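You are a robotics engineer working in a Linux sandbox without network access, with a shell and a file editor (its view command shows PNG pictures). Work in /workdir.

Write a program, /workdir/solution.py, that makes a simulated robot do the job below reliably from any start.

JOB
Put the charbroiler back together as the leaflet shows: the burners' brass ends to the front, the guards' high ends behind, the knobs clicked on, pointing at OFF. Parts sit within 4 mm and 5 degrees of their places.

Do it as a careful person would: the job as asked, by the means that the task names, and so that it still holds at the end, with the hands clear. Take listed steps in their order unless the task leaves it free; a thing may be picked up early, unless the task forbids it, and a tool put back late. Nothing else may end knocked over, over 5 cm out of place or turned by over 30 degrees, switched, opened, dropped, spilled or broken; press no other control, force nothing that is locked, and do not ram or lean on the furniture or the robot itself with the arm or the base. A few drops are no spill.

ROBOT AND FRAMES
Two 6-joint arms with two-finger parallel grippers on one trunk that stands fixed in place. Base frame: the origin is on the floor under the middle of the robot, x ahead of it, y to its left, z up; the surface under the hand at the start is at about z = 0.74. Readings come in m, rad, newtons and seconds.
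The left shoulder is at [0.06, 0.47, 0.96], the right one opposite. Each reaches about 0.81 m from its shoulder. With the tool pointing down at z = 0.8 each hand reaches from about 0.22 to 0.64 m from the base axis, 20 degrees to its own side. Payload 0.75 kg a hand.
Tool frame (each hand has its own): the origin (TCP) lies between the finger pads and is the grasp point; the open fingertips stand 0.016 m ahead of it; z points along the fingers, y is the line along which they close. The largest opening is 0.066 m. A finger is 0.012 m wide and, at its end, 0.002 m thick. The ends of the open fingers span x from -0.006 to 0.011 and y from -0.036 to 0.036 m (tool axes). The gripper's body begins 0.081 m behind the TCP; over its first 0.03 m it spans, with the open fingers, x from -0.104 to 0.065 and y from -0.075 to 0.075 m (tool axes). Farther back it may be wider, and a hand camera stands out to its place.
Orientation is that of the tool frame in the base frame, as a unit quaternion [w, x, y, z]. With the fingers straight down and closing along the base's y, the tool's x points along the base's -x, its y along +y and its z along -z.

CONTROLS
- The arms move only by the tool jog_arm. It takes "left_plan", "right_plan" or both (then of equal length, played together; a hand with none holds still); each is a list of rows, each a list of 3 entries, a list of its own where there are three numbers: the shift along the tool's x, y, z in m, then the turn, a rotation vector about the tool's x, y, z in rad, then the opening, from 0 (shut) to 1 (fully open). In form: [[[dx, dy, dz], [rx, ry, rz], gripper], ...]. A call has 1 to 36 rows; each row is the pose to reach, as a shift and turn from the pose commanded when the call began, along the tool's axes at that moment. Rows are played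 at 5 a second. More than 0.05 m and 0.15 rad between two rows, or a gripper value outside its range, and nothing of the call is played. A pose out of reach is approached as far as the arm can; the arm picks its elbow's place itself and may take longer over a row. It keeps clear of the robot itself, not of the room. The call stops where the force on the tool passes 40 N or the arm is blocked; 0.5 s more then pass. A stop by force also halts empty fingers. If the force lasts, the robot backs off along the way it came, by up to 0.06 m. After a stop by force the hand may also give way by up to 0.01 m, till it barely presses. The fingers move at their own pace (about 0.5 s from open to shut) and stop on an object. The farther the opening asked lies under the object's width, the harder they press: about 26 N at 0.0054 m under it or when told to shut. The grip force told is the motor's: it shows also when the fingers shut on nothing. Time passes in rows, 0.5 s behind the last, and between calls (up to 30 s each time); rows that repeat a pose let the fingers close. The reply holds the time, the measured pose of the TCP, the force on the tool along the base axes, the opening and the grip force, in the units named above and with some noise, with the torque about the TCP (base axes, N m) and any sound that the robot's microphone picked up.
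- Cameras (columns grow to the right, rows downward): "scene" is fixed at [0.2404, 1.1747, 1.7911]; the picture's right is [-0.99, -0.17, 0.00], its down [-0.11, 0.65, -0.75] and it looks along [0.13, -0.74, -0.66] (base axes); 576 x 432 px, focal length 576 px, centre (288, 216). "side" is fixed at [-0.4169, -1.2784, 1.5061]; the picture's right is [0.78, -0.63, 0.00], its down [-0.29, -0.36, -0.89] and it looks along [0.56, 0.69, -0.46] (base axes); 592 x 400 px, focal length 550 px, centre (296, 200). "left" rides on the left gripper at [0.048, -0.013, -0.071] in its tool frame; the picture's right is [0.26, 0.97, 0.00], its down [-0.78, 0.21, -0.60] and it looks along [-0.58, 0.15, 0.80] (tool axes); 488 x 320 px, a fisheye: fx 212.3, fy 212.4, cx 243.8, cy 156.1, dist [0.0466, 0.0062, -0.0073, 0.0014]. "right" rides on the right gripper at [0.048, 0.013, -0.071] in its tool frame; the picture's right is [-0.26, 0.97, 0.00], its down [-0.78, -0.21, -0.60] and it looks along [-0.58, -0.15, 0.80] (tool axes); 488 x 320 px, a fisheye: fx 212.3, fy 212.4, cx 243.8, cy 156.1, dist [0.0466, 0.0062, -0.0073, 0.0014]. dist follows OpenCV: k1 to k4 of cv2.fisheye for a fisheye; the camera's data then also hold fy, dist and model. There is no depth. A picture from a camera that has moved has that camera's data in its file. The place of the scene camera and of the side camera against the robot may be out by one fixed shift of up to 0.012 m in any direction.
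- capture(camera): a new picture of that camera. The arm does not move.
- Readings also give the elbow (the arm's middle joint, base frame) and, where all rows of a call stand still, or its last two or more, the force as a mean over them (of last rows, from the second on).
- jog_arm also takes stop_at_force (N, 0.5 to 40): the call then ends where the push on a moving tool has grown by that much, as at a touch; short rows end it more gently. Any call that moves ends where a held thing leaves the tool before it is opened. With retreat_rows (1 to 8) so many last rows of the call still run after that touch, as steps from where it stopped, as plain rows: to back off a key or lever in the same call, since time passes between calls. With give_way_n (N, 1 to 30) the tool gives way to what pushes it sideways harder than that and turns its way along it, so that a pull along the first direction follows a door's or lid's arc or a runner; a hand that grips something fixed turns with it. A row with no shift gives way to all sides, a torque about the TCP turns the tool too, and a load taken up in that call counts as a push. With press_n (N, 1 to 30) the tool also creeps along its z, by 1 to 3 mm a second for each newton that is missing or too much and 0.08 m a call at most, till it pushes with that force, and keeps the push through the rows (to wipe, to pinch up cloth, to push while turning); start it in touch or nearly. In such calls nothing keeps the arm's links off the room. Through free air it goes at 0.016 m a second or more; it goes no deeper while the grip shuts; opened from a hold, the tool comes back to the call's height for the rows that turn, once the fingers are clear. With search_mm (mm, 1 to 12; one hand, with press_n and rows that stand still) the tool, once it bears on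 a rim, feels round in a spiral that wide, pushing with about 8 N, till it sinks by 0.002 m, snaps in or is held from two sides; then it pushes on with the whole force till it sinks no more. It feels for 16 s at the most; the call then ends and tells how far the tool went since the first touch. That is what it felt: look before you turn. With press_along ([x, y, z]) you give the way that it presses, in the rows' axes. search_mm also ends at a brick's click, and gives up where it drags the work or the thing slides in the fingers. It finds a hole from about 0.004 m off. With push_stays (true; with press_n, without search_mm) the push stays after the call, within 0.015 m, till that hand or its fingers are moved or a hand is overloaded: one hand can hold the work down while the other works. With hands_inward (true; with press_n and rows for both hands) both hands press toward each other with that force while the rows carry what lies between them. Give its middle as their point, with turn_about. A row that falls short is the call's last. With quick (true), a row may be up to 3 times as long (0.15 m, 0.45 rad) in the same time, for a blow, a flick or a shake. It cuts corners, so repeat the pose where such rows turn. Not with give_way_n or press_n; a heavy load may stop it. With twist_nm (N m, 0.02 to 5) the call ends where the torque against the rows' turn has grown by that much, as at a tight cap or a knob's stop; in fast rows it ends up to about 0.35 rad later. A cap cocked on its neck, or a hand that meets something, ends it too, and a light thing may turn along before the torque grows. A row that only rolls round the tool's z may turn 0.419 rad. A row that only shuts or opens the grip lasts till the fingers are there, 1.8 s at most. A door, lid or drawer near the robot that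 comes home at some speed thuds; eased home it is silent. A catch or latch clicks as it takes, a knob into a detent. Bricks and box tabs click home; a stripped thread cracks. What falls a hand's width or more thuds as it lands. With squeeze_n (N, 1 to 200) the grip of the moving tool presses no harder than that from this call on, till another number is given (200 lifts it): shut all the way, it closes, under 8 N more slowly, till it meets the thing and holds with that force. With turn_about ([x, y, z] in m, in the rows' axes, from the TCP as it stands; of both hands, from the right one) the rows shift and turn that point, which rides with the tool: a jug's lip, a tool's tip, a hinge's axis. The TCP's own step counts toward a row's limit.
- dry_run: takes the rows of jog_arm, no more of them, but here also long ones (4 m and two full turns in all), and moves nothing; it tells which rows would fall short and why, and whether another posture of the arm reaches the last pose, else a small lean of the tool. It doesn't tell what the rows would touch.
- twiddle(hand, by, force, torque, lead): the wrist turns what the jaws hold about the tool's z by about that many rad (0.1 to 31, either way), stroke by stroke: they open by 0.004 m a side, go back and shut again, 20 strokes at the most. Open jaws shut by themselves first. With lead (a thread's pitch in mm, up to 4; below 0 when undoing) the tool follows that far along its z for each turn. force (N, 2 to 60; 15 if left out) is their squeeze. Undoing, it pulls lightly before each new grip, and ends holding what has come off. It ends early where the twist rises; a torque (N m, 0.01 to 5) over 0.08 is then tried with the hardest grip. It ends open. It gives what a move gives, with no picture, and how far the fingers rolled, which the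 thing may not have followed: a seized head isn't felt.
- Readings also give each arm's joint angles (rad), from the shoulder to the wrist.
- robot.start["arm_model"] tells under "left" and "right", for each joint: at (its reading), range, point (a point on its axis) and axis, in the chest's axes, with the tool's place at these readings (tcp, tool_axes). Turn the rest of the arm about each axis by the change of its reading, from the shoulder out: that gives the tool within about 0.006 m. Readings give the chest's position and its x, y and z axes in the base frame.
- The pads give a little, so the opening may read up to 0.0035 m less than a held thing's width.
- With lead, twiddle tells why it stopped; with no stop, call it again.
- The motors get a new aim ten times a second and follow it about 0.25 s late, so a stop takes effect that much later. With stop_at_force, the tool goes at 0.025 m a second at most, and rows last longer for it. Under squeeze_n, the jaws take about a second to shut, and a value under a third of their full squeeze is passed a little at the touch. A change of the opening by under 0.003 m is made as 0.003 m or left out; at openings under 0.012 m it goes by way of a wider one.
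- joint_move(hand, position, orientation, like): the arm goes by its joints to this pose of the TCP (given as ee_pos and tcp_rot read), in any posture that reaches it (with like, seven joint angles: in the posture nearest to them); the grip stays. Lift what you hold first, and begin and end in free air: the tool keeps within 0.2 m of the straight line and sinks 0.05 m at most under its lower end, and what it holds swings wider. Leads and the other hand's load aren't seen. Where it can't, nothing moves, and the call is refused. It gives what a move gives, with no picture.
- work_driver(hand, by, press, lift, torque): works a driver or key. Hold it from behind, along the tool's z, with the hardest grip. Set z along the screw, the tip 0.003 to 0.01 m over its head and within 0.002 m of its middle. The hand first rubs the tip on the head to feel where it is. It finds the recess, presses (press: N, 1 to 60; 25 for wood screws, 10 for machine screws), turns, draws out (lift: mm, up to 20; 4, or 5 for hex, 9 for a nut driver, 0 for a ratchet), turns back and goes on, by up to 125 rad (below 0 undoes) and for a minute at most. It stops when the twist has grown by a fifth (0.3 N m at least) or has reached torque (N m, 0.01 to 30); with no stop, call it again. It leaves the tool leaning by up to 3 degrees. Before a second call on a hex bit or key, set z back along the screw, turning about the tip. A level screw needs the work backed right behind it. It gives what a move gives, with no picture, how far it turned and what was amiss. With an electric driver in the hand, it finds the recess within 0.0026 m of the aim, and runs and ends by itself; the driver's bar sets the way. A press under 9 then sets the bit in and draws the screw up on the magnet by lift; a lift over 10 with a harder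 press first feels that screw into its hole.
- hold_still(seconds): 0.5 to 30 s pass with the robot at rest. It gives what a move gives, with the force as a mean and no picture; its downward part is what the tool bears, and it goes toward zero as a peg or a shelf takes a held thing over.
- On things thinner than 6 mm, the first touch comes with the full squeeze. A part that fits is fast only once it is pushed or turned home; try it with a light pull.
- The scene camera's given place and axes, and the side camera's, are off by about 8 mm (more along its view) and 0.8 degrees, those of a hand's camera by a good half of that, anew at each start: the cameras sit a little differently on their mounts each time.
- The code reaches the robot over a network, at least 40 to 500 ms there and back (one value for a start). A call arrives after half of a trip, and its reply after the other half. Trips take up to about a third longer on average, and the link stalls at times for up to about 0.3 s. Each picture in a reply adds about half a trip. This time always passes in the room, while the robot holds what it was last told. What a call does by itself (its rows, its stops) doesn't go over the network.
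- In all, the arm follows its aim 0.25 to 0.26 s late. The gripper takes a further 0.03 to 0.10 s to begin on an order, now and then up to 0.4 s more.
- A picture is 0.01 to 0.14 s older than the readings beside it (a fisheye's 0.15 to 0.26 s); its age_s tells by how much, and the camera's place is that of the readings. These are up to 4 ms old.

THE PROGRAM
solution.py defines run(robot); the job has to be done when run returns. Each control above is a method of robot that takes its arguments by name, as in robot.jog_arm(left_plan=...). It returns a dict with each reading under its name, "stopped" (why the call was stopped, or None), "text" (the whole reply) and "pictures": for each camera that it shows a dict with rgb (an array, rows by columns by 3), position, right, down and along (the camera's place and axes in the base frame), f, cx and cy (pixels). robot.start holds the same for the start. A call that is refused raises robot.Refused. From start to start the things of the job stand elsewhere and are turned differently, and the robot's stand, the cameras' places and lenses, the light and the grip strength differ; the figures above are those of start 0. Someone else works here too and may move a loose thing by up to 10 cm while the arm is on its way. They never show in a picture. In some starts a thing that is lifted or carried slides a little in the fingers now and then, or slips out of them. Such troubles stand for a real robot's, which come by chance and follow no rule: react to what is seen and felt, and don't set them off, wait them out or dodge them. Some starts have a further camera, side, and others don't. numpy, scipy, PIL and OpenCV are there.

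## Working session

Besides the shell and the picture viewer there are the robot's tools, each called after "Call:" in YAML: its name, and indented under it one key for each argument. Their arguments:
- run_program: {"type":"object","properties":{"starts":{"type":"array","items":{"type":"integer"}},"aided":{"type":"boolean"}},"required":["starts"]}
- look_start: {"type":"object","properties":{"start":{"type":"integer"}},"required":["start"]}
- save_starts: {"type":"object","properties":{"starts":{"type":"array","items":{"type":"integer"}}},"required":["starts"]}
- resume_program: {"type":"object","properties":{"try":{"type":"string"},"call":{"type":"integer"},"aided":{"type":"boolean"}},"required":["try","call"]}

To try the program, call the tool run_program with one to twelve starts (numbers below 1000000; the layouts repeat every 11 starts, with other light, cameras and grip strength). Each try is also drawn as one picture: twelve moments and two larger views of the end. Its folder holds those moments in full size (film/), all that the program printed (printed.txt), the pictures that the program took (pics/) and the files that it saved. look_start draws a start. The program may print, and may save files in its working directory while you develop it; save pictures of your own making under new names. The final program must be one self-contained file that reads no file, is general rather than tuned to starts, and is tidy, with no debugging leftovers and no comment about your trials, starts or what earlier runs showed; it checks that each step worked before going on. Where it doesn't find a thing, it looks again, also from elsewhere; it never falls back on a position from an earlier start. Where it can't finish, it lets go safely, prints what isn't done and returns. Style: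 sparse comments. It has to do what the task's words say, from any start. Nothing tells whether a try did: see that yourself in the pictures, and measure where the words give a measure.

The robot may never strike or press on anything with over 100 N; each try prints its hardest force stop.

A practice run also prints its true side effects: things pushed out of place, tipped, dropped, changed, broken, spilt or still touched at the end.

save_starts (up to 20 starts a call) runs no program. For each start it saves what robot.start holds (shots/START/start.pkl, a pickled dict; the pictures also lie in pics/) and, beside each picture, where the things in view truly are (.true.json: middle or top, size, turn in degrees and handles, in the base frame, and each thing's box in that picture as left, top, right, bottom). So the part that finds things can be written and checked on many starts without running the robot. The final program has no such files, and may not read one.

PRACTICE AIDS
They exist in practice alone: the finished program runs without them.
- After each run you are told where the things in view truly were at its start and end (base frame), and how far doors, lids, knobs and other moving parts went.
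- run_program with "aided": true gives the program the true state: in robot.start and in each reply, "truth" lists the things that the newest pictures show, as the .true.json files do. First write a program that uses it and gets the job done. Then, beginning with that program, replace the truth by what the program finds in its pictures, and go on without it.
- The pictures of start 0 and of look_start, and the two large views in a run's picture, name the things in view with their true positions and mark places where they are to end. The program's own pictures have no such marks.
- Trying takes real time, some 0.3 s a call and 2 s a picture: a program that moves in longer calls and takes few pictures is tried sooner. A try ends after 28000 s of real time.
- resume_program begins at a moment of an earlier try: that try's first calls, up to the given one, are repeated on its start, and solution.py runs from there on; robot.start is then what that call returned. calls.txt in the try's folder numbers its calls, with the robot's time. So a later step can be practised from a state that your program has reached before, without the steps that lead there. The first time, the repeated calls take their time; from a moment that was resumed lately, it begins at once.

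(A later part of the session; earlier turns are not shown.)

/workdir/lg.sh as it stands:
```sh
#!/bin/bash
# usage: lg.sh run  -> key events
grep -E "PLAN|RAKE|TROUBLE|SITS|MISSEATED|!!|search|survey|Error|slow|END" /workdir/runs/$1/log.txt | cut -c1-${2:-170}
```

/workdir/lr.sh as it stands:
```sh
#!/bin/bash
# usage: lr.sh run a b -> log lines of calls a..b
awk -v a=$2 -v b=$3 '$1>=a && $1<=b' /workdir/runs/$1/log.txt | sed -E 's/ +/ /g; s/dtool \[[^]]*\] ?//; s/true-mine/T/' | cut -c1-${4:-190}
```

View /workdir/view/a.png

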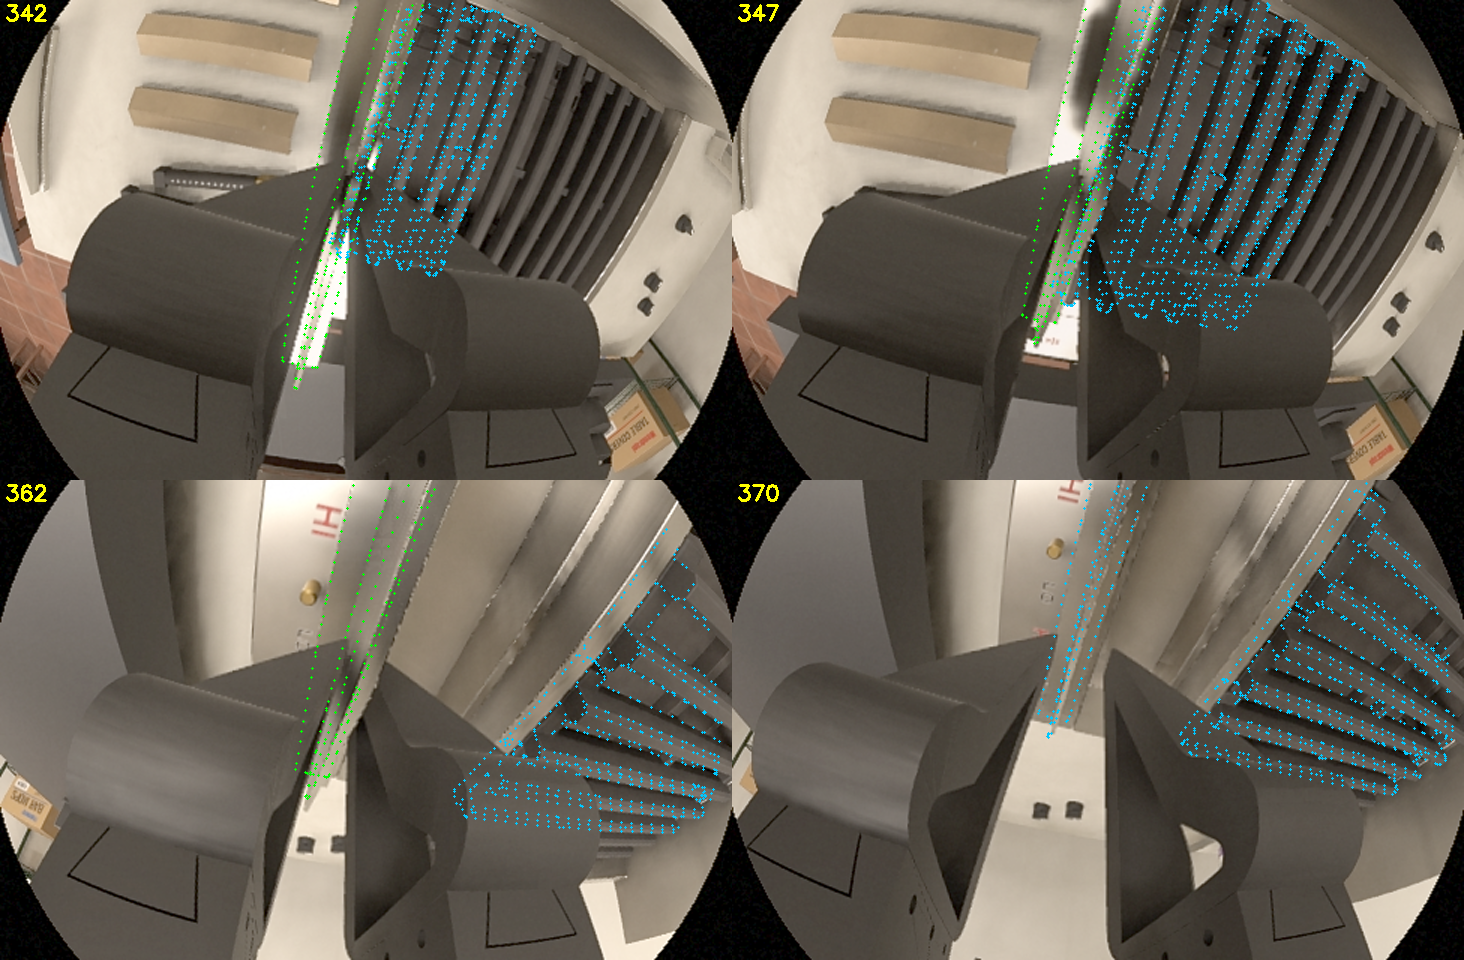

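```bash
cd /workdir; ./lg.sh 020_start13 150 | grep -v "PLAN grate" | head -24;  n=$(grep -m1 "keeps catching" runs/020_start13/log.txt | awk '{print $1}'); ./lr.sh 020_start13 $((n-24)) $n 170
```

```text
  48 search 17 found; missing {} 
  48 survey {} body [573.2 -22. ] -0.19 cpu 45
  77 SITS grate [-1.1  0.2  0.   0.   0.  -0.3] true-mine [-0.5 -0.1  0.7] yaw 0.3
 134 SITS grate [-0.  -0.5  0.   0.   0.  -0.2] true-mine [ 0.6 -0.7  0.7] yaw 0.2
 165 SITS grate [ 0.4 -0.4  0.   0.   0.   0.1] true-mine [0.2 0.3 0.7] yaw -0.1
 165 RAKE grate (array([-179.2,   16.5,    0. ]), 0.056, False) [16, 8, 0, 0, 0, 0, 0]
 233 SITS grate [-0.7 -0.1  0.   0.   0.  -0.3] true-mine [ 0.3 -0.1  0.7] yaw 0.3
 233 RAKE grate (array([-12.8,  27.1,   0. ]), 0.056, True) [48, 44]
 242 RAKE grate (array([-288.6,   28.7,    0. ]), 0.056, False) [48, 36, 28, 20, 12, 4, 0, 0, 0, 0, 0]
 253 TROUBLE a grate did not follow the fingers
 265 search 1 found; missing {} [('grate', array([ 493., -442.]), 'true-mine [0.5 0.1 0.2] yaw 0.2')]
 305 SITS grate [1.  0.6 0.  0.  0.  0.4] true-mine [-0.6 -0.4  0.7] yaw -0.4
 305 PLAN guard [478. 628. 740.] cost 0.9 0.1s seat 1 l p32 r0 o15 w2 t0 z0 op7.0 h50 | l p32 r0 o15 w2 t0 z0 op7.0 h100
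 318 PLAN guard [478. 627. 788.] cost 0.2 0.1s seat 1 l p32 r-0 o16 w2 t0 z0 op7.0 h100
 430 SITS guard [-0.9  0.8  0.   0.   0.  -0. ] true-mine [0.5 0.2 2.1] yaw 0.0
 430 PLAN guard [473. 495. 740.] cost 3.3 0.2s seat 0 l p16 r0 o10 w2 t0 z0 op7.0 h50 | l p16 r0 o10 w2 t0 z0 op7.0 h50 | r p24 r0 o14 w2 t0 z0 op7.0 
 441 PLAN guard [477. 495. 790.] cost 3.1 0.1s seat 0 l p18 r0 o10 w2 t0 z0 op7.0 h50 | r p24 r0 o14 w2 t0 z0 op7.0 h50 | r p24 r0 o14 w2 t0 z0 op7.0 
 453 PLAN guard [364. -22. 820.] cost 0.6 0.1s seat 0 r p24 r0 o14 w2 t0 z0 op7.0 h50 | r p24 r0 o14 w2 t0 z0 op7.0 h100
 466 PLAN guard [364. -22. 872.] cost 0.2 0.1s seat 0 r p24 r0 o14 w2 t0 z0 op7.0 h100
 510 TROUBLE a guard keeps catching on its seat
 511 PLAN guard [ 570. -179.  952.] cost 0.0 0.1s seat 0 r p29 r0 o16 w2 t0 z0 op7.0 h100
 520 !! jog_arm stopped in row 5 (right hand): the force on the tool passed its limit at 40 N (the readings are from after the stop); the commanded po
 520 TROUBLE the right arm was stopped: stopped in row 5 (right hand): the force on the tool passed its limit at 40 N (the readings are from after the
 521 PLAN guard [ 569. -182.  938.] cost 1.1 0.1s seat 0 r p18 r-0 o13 w2 t7 z1 op7.0 h99
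 486 creep err [-1.1 0.2 0.6] [0.6 0.3 0.1]
 487 look body n353 s0.57 | load s0.58/3 d[-0.2 0.1 -0.4 0. -0.4 -0. ] | x-0.5 y1.5,2.0 z32.5,29.4 T [ 0.7 1.4 -3.9] yaw -0.1
 488 creep err [-0.5 1.3 2. ] [0.9 0.1 0. ]
 489 look body n337 s0.56 | load s0.61/3 d[ 0.6 0.1 -0. -0.1 1.3 0.1] | x2.4 y3.0,2.7 z18.0,23.7 T [ 0.1 1.4 -3.8] yaw 0.1
 492 creep err [-0.1 -0.4 0.6] [-0.4 -0.4 0.1]
 493 look body n327 s0.58 | load s0.61/3 d[-0.6 -0.1 0.5 0.2 -1.2 -0. ] | x-1.6 y-2.3,-1.5 z32.1,28.4 T [ 0.6 1.4 -4.1] yaw -0.2
 494 creep err [-0.3 0.4 -0.9] [-0.2 0.6 0.3]
 495 look body n323 s0.57 | load s0.61/3 d[-0.5 0. 0.5 0.1 -0.9 -0. ] | x-1.1 y-1.6,0.0 z32.0,25.4 T [ 0.7 1.4 -3.6] yaw -0.4
 497 creep err [-0.5 -0.3 -1.7] [ 0.4 0.5 -0.2]
 498 look body n346 s0.57 | load s0.59/3 d[-0.3 -0. -0.3 0. -0.6 -0.1] | x-1.5 y-1.5,-2.0 z31.9,26.5 T [ 1.3 0.7 -3.1] yaw 0.1
 502 creep err [-0.7 0.5 -1. ] [-0.7 0.2 -0. ]
 503 look body n340 s0.56 | load s0.61/3 d[-0.4 0.1 -0.4 0.1 -1.1 -0.2] | x-2.8 y-1.9,-1.0 z32.0,25.7 T [ 2.5 1.5 -3.7] yaw -0.2
 504 creep err [-2.7 0.7 -1.4] [-0.5 1. 0.2]
 505 look body n322 s0.53 | load s0.61/3 d[ 0.1 -0.1 1. -0.2 4. 0.2] | x1.9 y-0.1,-0.5 z8.4,22.7 T [ 0.9 0.6 -2.4] yaw 0.1
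 507 creep err [-0.1 0.5 0.8] [ 0. -0.1 -0. ]
 508 look body n338 s0.55 | load s0.61/3 d[-0.2 -0. 0.6 -0. -0.9 0. ] | x-2.0 y0.6,0.4 z32.4,28.8 T [ 1.1 1.2 -1.5] yaw 0.1
 509 creep err [0.7 1.3 2.3] [0.2 0.3 0.2]
 510 look body n327 s0.55 | load s0.59/3 d[-0.3 0.1 -0.8 0. -1.9 -0. ] | x-3.2 y0.3,1.5 z27.3,17.2 T [ 2.3 0.8 -3.1] yaw -0.2
 510 TROUBLE a guard keeps catching on its seat
```

```bash
cd /workdir && ls && wc -l src/* dev/*
```

```text
arm1.py
ba0.pkl
ba0.py
ba1.pkl
ba1.py
ba2.pkl
ba2.py
ba3.pkl
ba3.py
build.sh
cal.pkl
cam.py
dev
fba.pkl
fba.py
gen1.py
gen2.py
lag.py
lg.sh
lr.sh
mont.py
o1.txt
o2.txt
off.py
pics
runs
scan.py
shots
solution.py
src
start0
sub.py
t.py
t1.py
t10.py
t11.py
t12.py
t13.py
t14.py
t15.py
t16.py
t17.py
t18.py
t19.py
t2.py
t20.py
t21.py
t22.py
t3.py
t4.py
t5.py
t6.py
t7.py
t8.py
t9.py
view
zoom.py
   173 src/a_geom.py
   167 src/b_shapes.py
   215 src/c_vision.py
   101 src/d_search.py
   297 src/e_arm.py
   236 src/f_bench.py
   313 src/g_plan.py
   314 src/h_job.py
   151 dev/dbg.py
    14 dev/e1.py
     9 dev/e2.py
    20 dev/e3.py
    19 dev/e4.py
    34 dev/e5.py
    14 dev/e6.py
    17 dev/e7.py
    18 dev/e8.py
    11 dev/finger_p.py
     1 dev/only.py
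    24 dev/shapes_p.py
    45 dev/xkin.py
    34 dev/xlib.py
  2227 total
```

```bash
cd /workdir && cat src/h_job.py
```

```text
# ---------------------------------------------------------------- the job

# Hand poses as x, y (to the hand's own side), z, yaw and forward lean.
PARK = (0.26, 0.50, 1.08, 0, 0)
SURVEY = ((0.33, 0.14, 1.06, -50, 0), (0.44, 0.10, 1.08, 0, 10), (0.30, 0.20, 1.06, -20, -10),
          (0.36, 0.36, 1.08, -95, 5), (0.56, 0.34, 1.08, 0, 15), (0.42, 0.38, 1.08, 0, 0),
          (0.28, 0.40, 1.08, 0, -15), (0.30, 0.62, 1.08, 0, -5), (0.48, 0.62, 1.08, 0, 10), (0.60, 0.46, 1.08, 0, 15))
FARTHER = ((0.66, 0.50, 1.03, -20, 25), (0.67, 0.36, 1.05, 0, 30), (0.62, 0.22, 1.07, 10, 30),
           (0.45, 0.45, 1.0, 60, 0), (0.36, 0.55, 1.0, -60, 0), (0.30, 0.28, 1.02, 40, -10))


def posture(arm, x, y, z, yaw, lean):
    return arm.joints(frame((x, y * arm.side, z), rz(yaw * arm.side * DEG) @ ry(-lean * DEG) @ DOWN))


def differs(a, b, shift, turn):
    d = untwist(inv(a) @ b)
    return norm(d[:3]) > shift * MM or norm(d[3:]) > turn * DEG


class Job:
    def __init__(self, robot):
        self.bench = Bench(robot)

    def holder(self):
        return next((arm for arm in self.bench.arms if arm.part), None)

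    def loose(self, kind):
        return [part for part in self.bench.parts if part.kind is kind and part.seat is None]

    def free_seats(self, kind):
        """The seats to fill next: from the sides to the middle, which leaves the hand most room."""
        free = [k for k in range(len(kind.seats)) if all(p.seat != k for p in self.bench.parts if p.kind is kind)]
        return [k for k in free if kind is KNOB or k // 2 == free[0] // 2]

    # getting about

    def travel(self, arm, q):
        arm.anchor()
        arm.move(find_route(self.bench, arm, q))

    def park(self, arm):
        if norm(arm.q - posture(arm, *PARK)) > 0.3:
            self.travel(arm, posture(arm, *PARK))

    def go(self, arm, q):
        for other in self.bench.arms:
            if other is not arm:
                self.park(other)
        self.travel(arm, q)

    # finding things

    def survey(self):
        bench, views = self.bench, []
        for arm in bench.arms:
            arm.anchor()
            arm.move([posture(arm, *PARK)])
        guesses = bench.guess_body()
        bench.body = guesses[0]
        for arm in bench.arms:
            shots = []
            for place in SURVEY:
                arm.move([posture(arm, *place)])
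                shots.append((arm.q, bench.capture(arm.hand)))
            arm.move([posture(arm, *PARK)])
            bench.find_mount(arm, [pic for _, pic in shots[:4]])
            for _, pic in shots:
                bench.hide_fingers(pic, arm)
            if not bench.adopt(arm, shots):
                raise Halted('the charbroiler was not found')
            views += bench.views_of(arm, shots)
        bench.search_table(views)
        if any(map(bench.missing, KINDS)):
            bench.search_table(views + self.tour(itertools.product(bench.arms, FARTHER)))
        bench.set_bounds()

    def tour(self, stops):
        views = []
        for arm, place in stops:
            if arm.grip < 1:
                arm.set_fingers(FULL_OPENING)
            self.go(arm, posture(arm, *place))
            views.append(self.bench.look(arm))
        return views

    def look_round(self, near=None):
        """Looks for the parts that are missing: about a place, or everywhere."""
        bench = self.bench
        stops = list(itertools.product(bench.arms, SURVEY + FARTHER))
        if near is not None:
            away = lambda stop: norm(carry(stop[0].tool(posture(*stop[:1], *stop[1])), np.array([-0.1, 0, 0.28])) - near)
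            nearest = sorted(stops, key=away)[:5]
            stops = [stop for stop in stops if stop in nearest]
        bench.search_table(self.tour(stops))

    def confirm(self, part, arm):
        """Looks at a part before touching it; False if it lies so differently that the plan must change."""
        planned, kind = part.pose, part.kind
        turns = {KNOB: 8, GUARD: 2}.get(kind, 1) if part.level else 1
        variants = [frame(R=rz(2 * np.pi * k / turns)) for k in range(turns)]
        doubt = spread((10, 10, 1), (0.5, 0.5, 20 if kind is KNOB else 4)) if part.level else spread(2, 2)
        if not self.bench.measure(part, arm, self.bench.look(arm), doubt, variants, 0.4 if part.level else 0.3):
            raise Lost(part, 'is not where it was seen')
        return np.abs(kind.misfit(part.pose, planned)).max() < 8 * MM

    # taking

    def fetch(self, kind):
        """Takes the handiest loose part, or draws one closer."""
        bench = self.bench
        awkward = {part: min(strain(arm.joints(part.pose @ kind.grasps)).min() for arm in bench.arms)
                   for part in self.loose(kind)}
        parts = sorted(awkward, key=lambda part: (part.pose[2, 3] < TABLE + 0.02, awkward[part]))
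        if parts[0].pose[2, 3] > TABLE + 0.02:
            parts = parts[:1]
        for drawing in (kind in (GRATE, RADIANT) and parts[0].pose[2, 3] < TABLE + 0.02, False):
            for part in parts:
                steps = [] if drawing and awkward[part] > 1.5 else Plan(bench, part, self.free_seats(kind)).steps
                if steps:
                    return self.take(part, steps[0])
                rake = Rake(bench, part) if drawing else None
                if rake and rake.tools:
                    return self.rake(part, rake)
        raise Halted(f'no {kind.name} can be taken')

    def take(self, part, stance):
        bench, arm, kind = self.bench, stance.arm, part.kind
        relative = inv(part.pose) @ stance.pose @ stance.grasp
        goal = lambda height: shifted(part.pose @ relative, height * way_out(part.pose @ relative))
        arm.set_fingers(stance.opening)
        self.go(arm, arm.joints(shifted(goal(0), stance.hover * UP)))
        if not self.confirm(part, arm):
            return
        above = kind.shape.high[2] - carry(relative, FINGERTIP)[2] + 9 * MM
        arm.creep(goal(above))
        bench.measure(part, arm, bench.look(arm), spread((2, 2, 1), (0.5, 0.5, 6 if kind is KNOB else 1)))
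        arm.creep(goal(above - 5 * MM), upright=0.5, tolerance=MM)
        arm.creep(goal(0), tolerance=1.2 * MM, touching=True)
        if arm.tool()[2, 3] - goal(0)[2, 3] > 4 * MM:
            raise Halted(f'the fingers did not get down beside a {kind.name}')
        arm.set_fingers(0)
        if abs(arm.opening - stance.width + 2 * MM) > 4 * MM:
            arm.set_fingers(stance.opening)
            raise Halted(f'the fingers missed a {kind.name}')
        lift = [goal(12 * MM), shifted(goal(0), stance.hover * UP)]
        if part.pose[2, 3] < TABLE + 0.01:
            part.home = part.pose
        arm.hold(part, inv(stance.grasp), stance.width)
        for tool in lift:
            arm.creep(tool)
        bench.look(arm)
        if arm.load_support < 0.25:
            raise Lost(part, 'did not come up with the hand')

    def rake(self, part, rake):
        bench, arm, planned = self.bench, rake.arm, part.pose
        arm.set_fingers(rake.opening)
        self.go(arm, arm.joints(shifted(rake.tools[0], 45 * MM * UP)))
        if not self.confirm(part, arm):
            return
        tools = part.pose @ inv(planned) @ np.array(rake.tools)
        arm.creep(shifted(tools[0], 14 * MM * UP), upright=0.5, tolerance=2 * MM)
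        tools[:, 2, 3] -= (12 if rake.lengthwise else 2) * MM
        arm.creep(tools[0], touching=True)
        arm.move(arm.joints(tools[1:]), SLOW, touching=True)
        part.pose = shifted(part.pose, rake.shift)
        arm.creep(shifted(tools[-1], 55 * MM * UP))
        if not bench.measure(part, arm, bench.look(arm), spread((18, 12, 1), (0.5, 0.5, 10))):
            raise Lost(part, 'did not follow the fingers')

    # putting

    def line_up(self, arm, pose, tolerance):
        for _ in range(4):
            arm.creep(pose @ inv(arm.held), pose[:3, 3], 0.4, tolerance)
            self.bench.look(arm)
            if np.abs(arm.part.kind.misfit(arm.part.pose, pose) * (1, 1, 0.4)).max() < 1.2 * tolerance:
                break

    def lower(self, arm, stance):
        """Lowers the load through each guide of its seat; where it catches, it is lifted and aimed a little aside."""
        part, kind = arm.part, arm.part.kind
        raised = carry(stance.pose, kind.shape.corners)[:, 2].min() - stance.spot.pose[2, 3]
        bias = np.zeros(3)
        at = lambda height: shifted(stance.pose, stance.pose[:3, :3] @ bias + height * UP)
        for gate in kind.gates - raised:
            if gate < MM:
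                self.line_up(arm, at(0), 0.8 * MM)
                return True
            for aside in (1.5, -1.5, 0, None):
                self.line_up(arm, at(gate + 4 * MM), 0.8 * MM)
                inside = at(gate - 7 * MM if gate > 9 * MM else 0)
                arm.creep(inside @ inv(arm.held), inside[:3, 3], touching=True)
                self.bench.look(arm)
                heights = kind.misfit(part.pose, inside)[:, 2]
                if heights.max() < 3.5 * MM:
                    break
                if aside is None or differs(arm.held, inv(stance.grasp), 8, 10):
                    return False
                bias[1] = aside * MM
                if gate == kind.gates[0] - raised:
                    bias[0] += np.clip(0.3 * (heights[0] - heights[1]), -1.2 * MM, 1.2 * MM)
        arm.creep(at(0) @ inv(arm.held), at(0)[:3, 3], touching=True)
        return True

    def press_on(self, arm, stance):
        """Sets a knob on its stem and pushes it home."""
        self.line_up(arm, shifted(stance.pose, (KNOB.gates[0] + 3 * MM) * UP), 0.7 * MM)
        down = (-arm.tool()[2, :3]).tolist()
        reply = arm.send([arm.command] * 4, press_n=20, press_along=down, search_mm=3)
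        self.bench.look(arm)
        return True

    def put(self, stance):
        bench, arm, seat = self.bench, stance.arm, stance.spot.seat
        part, kind = arm.part, arm.part.kind
        at = lambda height: shifted(stance.pose, height * UP)
        self.go(arm, arm.joints(at(stance.hover) @ inv(arm.held)))
        bench.look(arm)
        if differs(arm.held, inv(stance.grasp), 4, 4):
            return
        if seat is None:
            self.line_up(arm, at(9 * MM), 2 * MM)
            arm.creep(at(0) @ inv(arm.held), at(0)[:3, 3], tolerance=1.5 * MM, touching=True)
        elif not (self.press_on if kind is KNOB else self.lower)(arm, stance):
            raise Halted(f'a {kind.name} keeps catching on its seat')
        arm.hold(None)
        arm.set_fingers(stance.opening)
        part.pose = min((stance.spot.pose @ turn for turn in kind.turns), key=lambda T: norm(T - stance.pose))
        part.level = seat is None
        tool = arm.tool()
        arm.creep(shifted(tool, 25 * MM * way_out(tool)), touching=True)
        arm.creep(shifted(tool, max(stance.hover, 45 * MM) * UP))
        if seat is None:
            if not bench.measure(part, arm, bench.look(arm), spread((4, 4, 1), (0.5, 0.5, 4))):
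                raise Lost(part, 'is not where it was set down')
        elif self.sits(part, arm):
            part.seat = seat

    def sits(self, part, arm):
        """Whether a part that has been let go over its seat lies in it."""
        bench, kind, wanted = self.bench, part.kind, part.pose
        for q in viewpoints(bench, arm, part)[:2]:
            self.travel(arm, q)
            part.pose = wanted
            if bench.measure(part, arm, bench.look(arm), spread((2, 2.5, 1.5), (4, 1, 1.2)), kind.perches(), 0.28):
                if np.abs(kind.misfit(part.pose, wanted)).max() < 3.4 * MM and not differs(part.pose, wanted, 3.6, 4.5):
                    part.pose = levelled(part.pose, wanted[2, 3])
                    return True
        return False

    # the whole

    def recover(self, trouble):
        """Gets the hands back into free air, and finds a lost part again."""
        bench = self.bench
        for arm in bench.arms:
            if isinstance(trouble, Lost) and arm.part is trouble.part:
                arm.hold(None)
            if arm.tool()[2, 3] < 1.0:
                try:
                    arm.creep(shifted(arm.tool(), 45 * MM * way_out(arm.tool())), touching=True)
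                except Halted:
                    continue
        if isinstance(trouble, Lost):
            bench.parts.remove(trouble.part)
            self.look_round(trouble.part.pose[:3, 3])

    def advance(self, kind):
        holder = self.holder()
        if holder:
            plans = (Plan(self.bench, holder.part, seats).steps for seats in (self.free_seats(kind), []))
            steps = next((steps for steps in plans if steps), None)
            if not steps:
                raise Halted(f'there is nowhere to put the {kind.name}')
            self.put(steps[0])
        elif self.loose(kind):
            self.fetch(kind)
        else:
            self.look_round()
            if not self.loose(kind):
                raise Halted(f'a {kind.name} is missing')

    def install(self, kind):
        """Seats all parts of a kind; False if too much goes wrong."""
        setbacks, trouble = 0, None
        for _ in range(12 * len(kind.seats)):
            try:
                if trouble:
                    pending, trouble = trouble, None
                    self.recover(pending)
                self.advance(kind)
            except Halted as error:
                print(error)
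                setbacks, trouble = setbacks + 1, error
            if not self.free_seats(kind) or setbacks > 6:
                break
        return not self.free_seats(kind)

    def run(self):
        self.survey()
        for kind in KINDS:
            if not self.install(kind):
                print('not done:', kind.name)
                break
        for arm in self.bench.arms:
            self.park(arm)


def run(robot):
    Job(robot).run()
```

```bash
cd /workdir && cat src/a_geom.py src/b_shapes.py
```

```text
"""Reassembles the charbroiler: burners, radiants, grates, guards, trough, knobs."""
import heapq
import itertools

import cv2
import numpy as np
from scipy.ndimage import gaussian_filter1d
from scipy.spatial import ConvexHull
from scipy.spatial.transform import Rotation

MM = 0.001
DEG = np.pi / 180
TABLE = 0.74
STAND = (0.172, 0.62, 0.845)
HANDS = ('left', 'right')
UP = np.array([0, 0, 1.0])
DOWN = np.diag([-1.0, 1.0, -1.0])
norm = np.linalg.norm


# ---------------------------------------------------------------- rigid motions

def rot(v):
    return cv2.Rodrigues(np.asarray(v, float))[0]


def rx(a):
    c, s = np.cos(a), np.sin(a)
    return np.array([[1, 0, 0], [0, c, -s], [0, s, c]])


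def ry(a):
    c, s = np.cos(a), np.sin(a)
    return np.array([[c, 0, s], [0, 1, 0], [-s, 0, c]])


def rz(a):
    c, s = np.cos(a), np.sin(a)
    return np.array([[c, -s, 0], [s, c, 0], [0, 0, 1]])


def frame(p=(0, 0, 0), R=np.eye(3)):
    T = np.eye(4)
    T[:3, :3], T[:3, 3] = R, p
    return T


def inv(T):
    return frame(-T[:3, :3].T @ T[:3, 3], T[:3, :3].T)


def flat(x, y, yaw, z=TABLE):
    return frame((x, y, z), rz(yaw))


def shifted(T, d):
    return frame(T[:3, 3] + d, T[:3, :3])


def twist(d):
    return frame(d[:3], rot(d[3:]))


def untwist(T):
    return np.r_[T[:3, 3], Rotation.from_matrix(T[:3, :3]).as_rotvec()]


def adjoint(T):
    R, (x, y, z) = T[:3, :3], T[:3, 3]
    return np.block([[R, np.array([[0, -z, y], [z, 0, -x], [-y, x, 0]]) @ R], [np.zeros((3, 3)), R]])


def carry(T, P):
    return P @ T[:3, :3].T + T[:3, 3]


def unit(v):
    return v / np.maximum(norm(v, axis=-1, keepdims=True), 1e-12)


def yaw_of(T):
    return np.arctan2(T[1, 0], T[0, 0])


def wrap(a):
    return (a + np.pi) % (2 * np.pi) - np.pi


def spread(shift, turn):
    """Covariance of a twist from standard deviations in mm and degrees."""
    return np.diag(np.r_[np.broadcast_to(shift, 3) * MM, np.broadcast_to(turn, 3) * DEG] ** 2)


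# ---------------------------------------------------------------- solid models (given in mm)

def box(x0, x1, y0, y1, z0, z1):
    return np.array(list(itertools.product((x0, x1), (y0, y1), (z0, z1))), float)


def prism(axis, a, b, outline):
    return np.array([np.insert(np.array(p, float), axis, c) for c in (a, b) for p in outline])


def circle(u, v, r, n=20):
    return [(u + r * np.cos(a), v + r * np.sin(a)) for a in (np.arange(n) + 0.5) * 2 * np.pi / n]


class Shape:
    """Convex solids, each with a tone, and points along the edges that a picture may show."""
    CREASE, HOLLOW, ROUND, MARK = range(4)

    def __init__(self, solids, marks=(), step=2 * MM, outline_only=False):
        self.outline_only = outline_only
        self.corners = np.vstack([v for v, _ in solids] + [m[0] for m in marks]) * MM
        self.low, self.high = self.corners.min(0), self.corners.max(0)
        self.bounds = np.array([[v.min(0), v.max(0)] for v, _ in solids]) * MM
        self.tones = [tone for _, tone in solids]
        planes, edges, first = [], [], 0
        for v, tone in solids:
            hull = ConvexHull(v * MM)
            eq = hull.equations
            planes.append(eq[np.unique(eq.round(4) + 0.0, axis=0, return_index=True)[1]])
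            for f, others in enumerate(hull.neighbors):
                for g in others[others > f]:
                    bend = eq[f, :3] @ eq[g, :3]
                    if bend < 0.999:
                        a, b = np.intersect1d(hull.simplices[f], hull.simplices[g]) + first
                        edges.append((a, b, eq[f, :3], eq[g, :3], self.ROUND if bend > 0.9 else self.CREASE, tone))
            first += len(v)
        for v, tone in marks:
            for k in range(len(v)):
                out = unit(np.cross(v[(k + 1) % len(v)] - v[k], (0, 0, 1)))
                edges.append((first + k, first + (k + 1) % len(v), out, np.array([0, 0, 1.]), self.MARK, tone))
            first += len(v)
        self.planes = np.vstack(planes)
        self.starts = np.cumsum([0] + [len(p) for p in planes[:-1]])
        a, b, n1, n2, kind, tone = (np.array(c) for c in zip(*edges))
        count = np.maximum(norm(self.corners[b] - self.corners[a], axis=1) // step, 1).astype(int)
        e = np.repeat(np.arange(len(a)), count)
        share = np.concatenate([(np.arange(n) + 0.5) / n for n in count])
        P = self.corners[a[e]] + share[:, None] * (self.corners[b[e]] - self.corners[a[e]])
        out, side = unit(n1 + n2)[e], unit(n1 - n2)[e]
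        beyond, one, two = (self.depth(P + 0.4 * MM * d) < 0 for d in (out, side, -side))
        kind = kind[e]
        mark, hollow = kind == self.MARK, beyond & (one != two) & (kind == self.CREASE)
        keep = mark | hollow | ~(beyond | one | two) | ((kind == self.ROUND) & ~beyond)
        kind[hollow] = self.HOLLOW
        out = np.where(hollow[:, None], np.where(one[:, None], -side, side), out)
        self.edge, self.share, self.ends = e[keep], share[keep], (a[e][keep], b[e][keep])
        self.P, self.out, self.kind, self.tone = P[keep], out[keep], kind[keep], tone[e][keep]
        self.n1, self.n2 = n1[e][keep], n2[e][keep]
        self.T = unit(self.corners[self.ends[1]] - self.corners[self.ends[0]])

    def depth(self, P):
        """How far points lie outside the nearest face plane; below zero inside."""
        return np.maximum.reduceat(P @ self.planes[:, :3].T + self.planes[:, 3], self.starts, 1).min(1)

    def distance(self, P):
        gap = np.maximum(self.bounds[:, 0] - P[:, None], P[:, None] - self.bounds[:, 1])
        boxed = np.where((gap > 0).any(2), norm(np.maximum(gap, 0), axis=2), -1)
        faced = np.maximum.reduceat(P @ self.planes[:, :3].T + self.planes[:, 3], self.starts, 1)
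        return np.maximum(boxed, faced).min(1)

    def crossed(self, P, eye):
        """Whether the sight line through each point meets a solid before it, and behind it."""
        height = (P @ self.planes[:, :3].T + self.planes[:, 3]).astype(np.float32)
        rate = ((eye - P) @ self.planes[:, :3].T).astype(np.float32)
        rate[np.abs(rate) < 1e-9] = 1e-9
        t = -height / rate
        enter = np.maximum.reduceat(np.where(rate < 0, t, -np.inf), self.starts, 1)
        leave = np.minimum.reduceat(np.where(rate > 0, t, np.inf), self.starts, 1)
        hit = enter < leave
        return (hit & (leave > 0) & (enter < 1)).any(1), (hit & (leave <= 0)).any(1)


# ---------------------------------------------------------------- the charbroiler, its parts and the hand
# The body's frame lies on the table under the firebox with x to the back. A part's frame lies
# under its middle, with x along it (to the back when it is in place).

PITCH, INNER, OUTER, LEDGE, STEM, WALL_TOP = 100.5, 151.2, 166.4, 79.5, -232.2, 157.7
STEPS = ((85.5, 49.3), (101.8, 81.6), (113.0, 115.5), (123.9, 127.6), (135.2, 0))
SIDES, ROWS = (-1, 1), (-PITCH, PITCH, 0)


def body_shape():
    under, end, plate, panel = 12.3, 135.2, -140.9, -191.2
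    solids = [box(-85.5, 85.5, -INNER, INNER, under, 29.8), box(end, 136.5, -172.7, 172.7, under, 229.8),
              box(plate, -end, -OUTER, OUTER, under, 99.8), box(panel, plate, -OUTER, OUTER, under, 59.7),
              box(-260.8, panel, -OUTER, OUTER, under, LEDGE)]
    for s in SIDES:
        solids += [box(-end, end, s * INNER, s * OUTER, under, WALL_TOP),
                   box(panel, plate, s * 102.5, s * OUTER, 59.7, LEDGE),
                   box(plate, -end, s * INNER, s * OUTER, 99.8, 169.8)]
        solids += [box(s * x, s * far, -INNER, INNER, under, z) for (x, z), (far, _) in zip(STEPS, STEPS[1:])]
        for y, t in itertools.product(ROWS, SIDES):
            solids += [box(s * 86.4, s * 101.8, y + t * 13.7, y + t * 21.2, 49.3, 59.7),
                       box(s * 103.5, s * 113.0, y + t * 27.8, y + t * 35.4, 81.6, 88.1)]
    solids += [prism(2, LEDGE, 90.3, circle(STEM, y, 3.5, 16)) for y in ROWS]
    return Shape([(v, 'steel') for v in solids])


def patch(x0, x1, y, z):
    return np.array([(x0, -y, z), (x1, -y, z), (x1, y, z), (x0, y, z)])


def burner_shape():
    solids = [(box(-100, -50.8, -11.4, 11.4, 0, 23), 'brass'), (box(80.5, 100.2, -11.6, 11.6, 0, 23.1), 'iron'),
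              (prism(0, -50.8, 80.5, circle(0, 12, 11.9)), 'iron')]
    ports = [(patch(x - 1.4, x + 1.4, 1.4, 24), 'white') for x in range(-40, 69, 9)]
    return Shape(solids, [(patch(-88.7, -64.3, 6, 23), 'iron')] + ports)


def radiant_shape():
    return Shape([(prism(0, -111, 111, [(0, 26.9), (-26.1, 11.4), (-26.1, 0), (26.1, 0), (26.1, 11.4)]), 'copper')])


def grate_shape():
    bar = np.array([(9.8, 1.8), (20.3, 1.8), (20.3, 20.6), (18.5, 23.5), (11.6, 23.5), (9.8, 20.6)])
    solids = [prism(0, -122, 122, bar * (s, 1)) for s in SIDES] + [box(-4, 4, -9.8, 9.8, 1.2, 8)]
    return Shape([(v, 'iron') for v in solids + [box(s * 110.9, s * 122, -28.8, 28.8, 0, 10) for s in SIDES]])


def guard_shape():
    end = 133.5
    solids = [box(-end, end, s * 12, s * 10.5, 0, 13.9) for s in SIDES] + [box(-end, end, -12, 12, 13.9, 15.4)]
    solids += [prism(1, -1.1, 1.1, [(-end, 15.4), (end, 15.4), (end, 82.2), (28.9, 82.2), (-end, 34.7)])]
    return Shape([(v, 'steel') for v in solids])


def trough_shape():
    rims = ((19.8, 0), (21.0, 40.2))
    solids = [prism(0, -97.7, 97.7, [(s * (w - k), z) for k in (0, 1) for w, z in rims]) for s in SIDES]
    solids += [prism(0, s * 97.7, s * 98.7, [(t * (w - 1), z) for t in SIDES for w, z in rims]) for s in SIDES]
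    return Shape([(v, 'steel') for v in solids + [box(-97.7, 97.7, -18.8, 18.8, 0, 3)]])


def knob_shape():
    disc = np.array([(*p, z) for r, z in ((18.8, 0), (17.0, 14.9)) for p in circle(0, 0, r, 24)])
    return Shape([(disc, 'iron'), (box(-16.4, 16.4, -5.4, 5.4, 14.9, 30.6), 'iron')],
                 [(patch(1, 15.5, 1.6, 30.6), 'white')], step=MM)


def finger_solids(side, opening=0.0):
    """One finger in the tool's frame, in mm."""
    layers = ((15.0, -0.9, 9.0, 0.0, 2.1), (-40.0, -20.8, 19.8, 5.54, 26.4), (-57.5, -27.1, 19.8, 7.3, 28.0))
    wedge = np.array([(x, y, z) for z, x0, x1, y0, y1 in layers for x in (x0, x1) for y in (y0, y1)])
    solids = wedge, prism(1, 7.8, 26.6, circle(18.1, -50.5, 9.8, 24)), box(-18.3, 22.5, 7.8, 28.5, -81, -57.5)
    return [((v + (0, opening / 2, 0)) * (1, side, 1), 'iron') for v in solids]


def thinned(P, cell):
    return P[np.unique(np.floor(P / cell).astype(int), axis=0, return_index=True)[1]]


def skin(x0, x1, y0, y1, z0, z1, step=12):
    """Points on the faces of a box, in metres."""
    axes = [np.linspace(a, b, int((b - a) / step) + 2) for a, b in ((x0, x1), (y0, y1), (z0, z1))]
    P = np.array(list(itertools.product(*axes)))
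    return P[((P == (x0, y0, z0)) | (P == (x1, y1, z1))).any(1)] * MM


FULL_OPENING = 0.066
FINGERTIP = np.array([4, 0, 15]) * MM
PADS = frame(FINGERTIP - (0, 0, 6 * MM))
OPEN_FINGERS = Shape(finger_solids(-1, 66) + finger_solids(1, 66), step=0.5 * MM, outline_only=True)
FINGER_EDGES = Shape(finger_solids(1)).P
FINGER_POINTS = thinned(FINGER_EDGES, 5 * MM)
PALM_POINTS = np.vstack([skin(-24, 20, -75, 75, -104, -75), skin(-106, -55, -23, 23, -140, -100, 18),
                         skin(38, 66, -24, 24, -92, -70, 18), skin(-38, 38, -38, 38, -200, -110, 30)])
HAND_CORNERS = np.array([*itertools.product((-24, 20), (-75, -62, -50, 50, 62, 75), (-75,)),
                         *itertools.product((-106, 66), (-23, 23), (-92,))]) * MM
BODY = body_shape()
BODY_BLOCKS = [skin(-261, -141, -167, 167, 0, 80, 40), skin(-141, 136, -167, 167, 0, 158, 40),
               skin(135, 137, -173, 173, 0, 230, 40)]


def fingers_at(opening, points=FINGER_POINTS):
    return [(points + (0, opening / 2, 0)) * (1, s, 1) for s in SIDES]


def both_ways(values):
    return sorted({s * v for v in values for s in SIDES})


def grasps(width, tip, touch, middle=0, offsets=(0, 12, 24, 36), aside=0, rolls=(0,), turn=0, cost=0.0):
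    """Tool poses on a part, with the fingertips down to tip and the middle of their touch at touch."""
    found = []
    choices = both_ways(offsets), both_ways([aside]), both_ways(rolls), range(-40, 41, 8), (0, 180)
    for offset, y, roll, pitch, flip in itertools.product(*choices):
        R = rz((turn + flip) * DEG) @ rx(roll * DEG) @ ry(pitch * DEG) @ DOWN
        depth = (5 * abs(R[2, 0]) + (width / 2 + 2) * abs(R[2, 1]) + tip - touch) / R[2, 2]
        pose = frame(np.array([middle + offset, y, touch]) * MM - R @ (FINGERTIP - (0, 0, depth * MM)), R)
        found.append((pose, width * MM, cost + (offset / 20) ** 2 + (pitch / 40) ** 2 + (roll / 25) ** 2))
    return found


class Kind:
    """A sort of part. At the heights of its gates above the seat it enters a guide. It may be taken rolled by
    tilts, and let go askew (roll, sideways shift, height). At shelf it can wait on the body's ledge."""

    def __init__(self, name, shape, weight, seats, gates, shelf, holds, reversible=False, tilts=(), askew=()):
        self.name, self.shape, self.weight, self.shelf = name, shape, weight, shelf * MM
        self.seats, self.gates = [frame(np.array(p) * MM, rz(yaw * DEG)) for *p, yaw in seats], np.array(gates) * MM
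        self.turns = [frame(R=rz(a)) for a in ((0, np.pi) if reversible else (0,))]
        self.tilts = np.array(both_ways((0,) + tilts)) * DEG
        self.askew = np.array(sorted({(s * r, s * y, z) for r, y, z in ((0, 0, 0), *askew) for s in SIDES})) * (DEG, MM, MM)
        self.points = thinned(shape.P, 7 * MM)
        holds = [hold for hold in holds if shape.distance(carry(hold[0], PALM_POINTS)).min() > 6 * MM]
        self.grasps, self.widths, self.grasp_costs = (np.array(column) for column in zip(*holds))

    def ends(self, pose):
        return carry(pose, np.array([self.shape.low, self.shape.high]) * (1, 0, 0))

    def misfit(self, pose, wanted):
        """How far the two ends lie from where they are wanted, in the level axes of that place."""
        return (self.ends(pose) - self.ends(wanted)) @ rz(yaw_of(wanted))

    def perches(self):
        """Ways to lie over a seat: home, or with an end or both held up by a guide."""
        length, heights = self.shape.high[0] - self.shape.low[0], (0, *self.gates)
        return [frame((0, 0, (a + b) / 2), ry(np.arcsin((a - b) / length)))
                for a, b in itertools.product(heights, heights) if abs(a - b) < length / 4]


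BURNER = Kind('burner', burner_shape(), 2.8, [(0, y, 49.3, 0) for y in ROWS], (32.3, 10.4), -210,
              grasps(23.6, 2.5, 12, rolls=(0, 7)) + grasps(23.6, 1, 12, rolls=(14, 20, 26), cost=0.3),
              askew=[(0, 0, z) for z in (6, 12, 17, 22)])
RADIANT = Kind('radiant', radiant_shape(), 1.6, [(0, y, 81.6, 0) for y in ROWS], (33.9, 6.5), -196,
               grasps(52.2, 3, 7) + grasps(52.2, 5.5, 8.5, cost=1), True, (4, 7),
               [(roll, 0, z) for roll in (0, 4, 7, 10) for z in (0, 4, 10, 16)])
GRATE = Kind('grate', grate_shape(), 6.2, [(0, y, 115.5, 0) for y in (-121, 121, -61, 61, 0)], (12.1,), -196,
             grasps(40.6, 9, 15) + grasps(10.5, 10.5, 16, aside=15, cost=1.5), True, (6, 11))
GUARD = Kind('guard', guard_shape(), 1.5, [(0, s * 158.8, WALL_TOP - 13.9, 0) for s in SIDES], (26, 13.9), -210,
             grasps(2.2, 55, 66, middle=12), tilts=(6, 12), askew=[(7, 1, 0)])
TROUGH = Kind('trough', trough_shape(), 1.2, [(-166, 0, 59.7, 90)], (19.8,), -204,
              grasps(41.8, 29, 35) + grasps(1.0, 26, 33, aside=20.3, cost=0.5), True, (6, 11, 16, 22, 28),
              ((6, 1, 0), (11, 2, 0), (17, 3, 0), (6, 1, 6)))
KNOB = Kind('knob', knob_shape(), 0.3, [(STEM, y, LEDGE, 0) for y in ROWS], (10.8,), -222,
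            grasps(10.8, 18, 24, offsets=(0,)) + grasps(32.8, 18, 24, offsets=(0,), turn=90, cost=1.5))
KINDS = BURNER, RADIANT, GRATE, GUARD, TROUGH, KNOB
```

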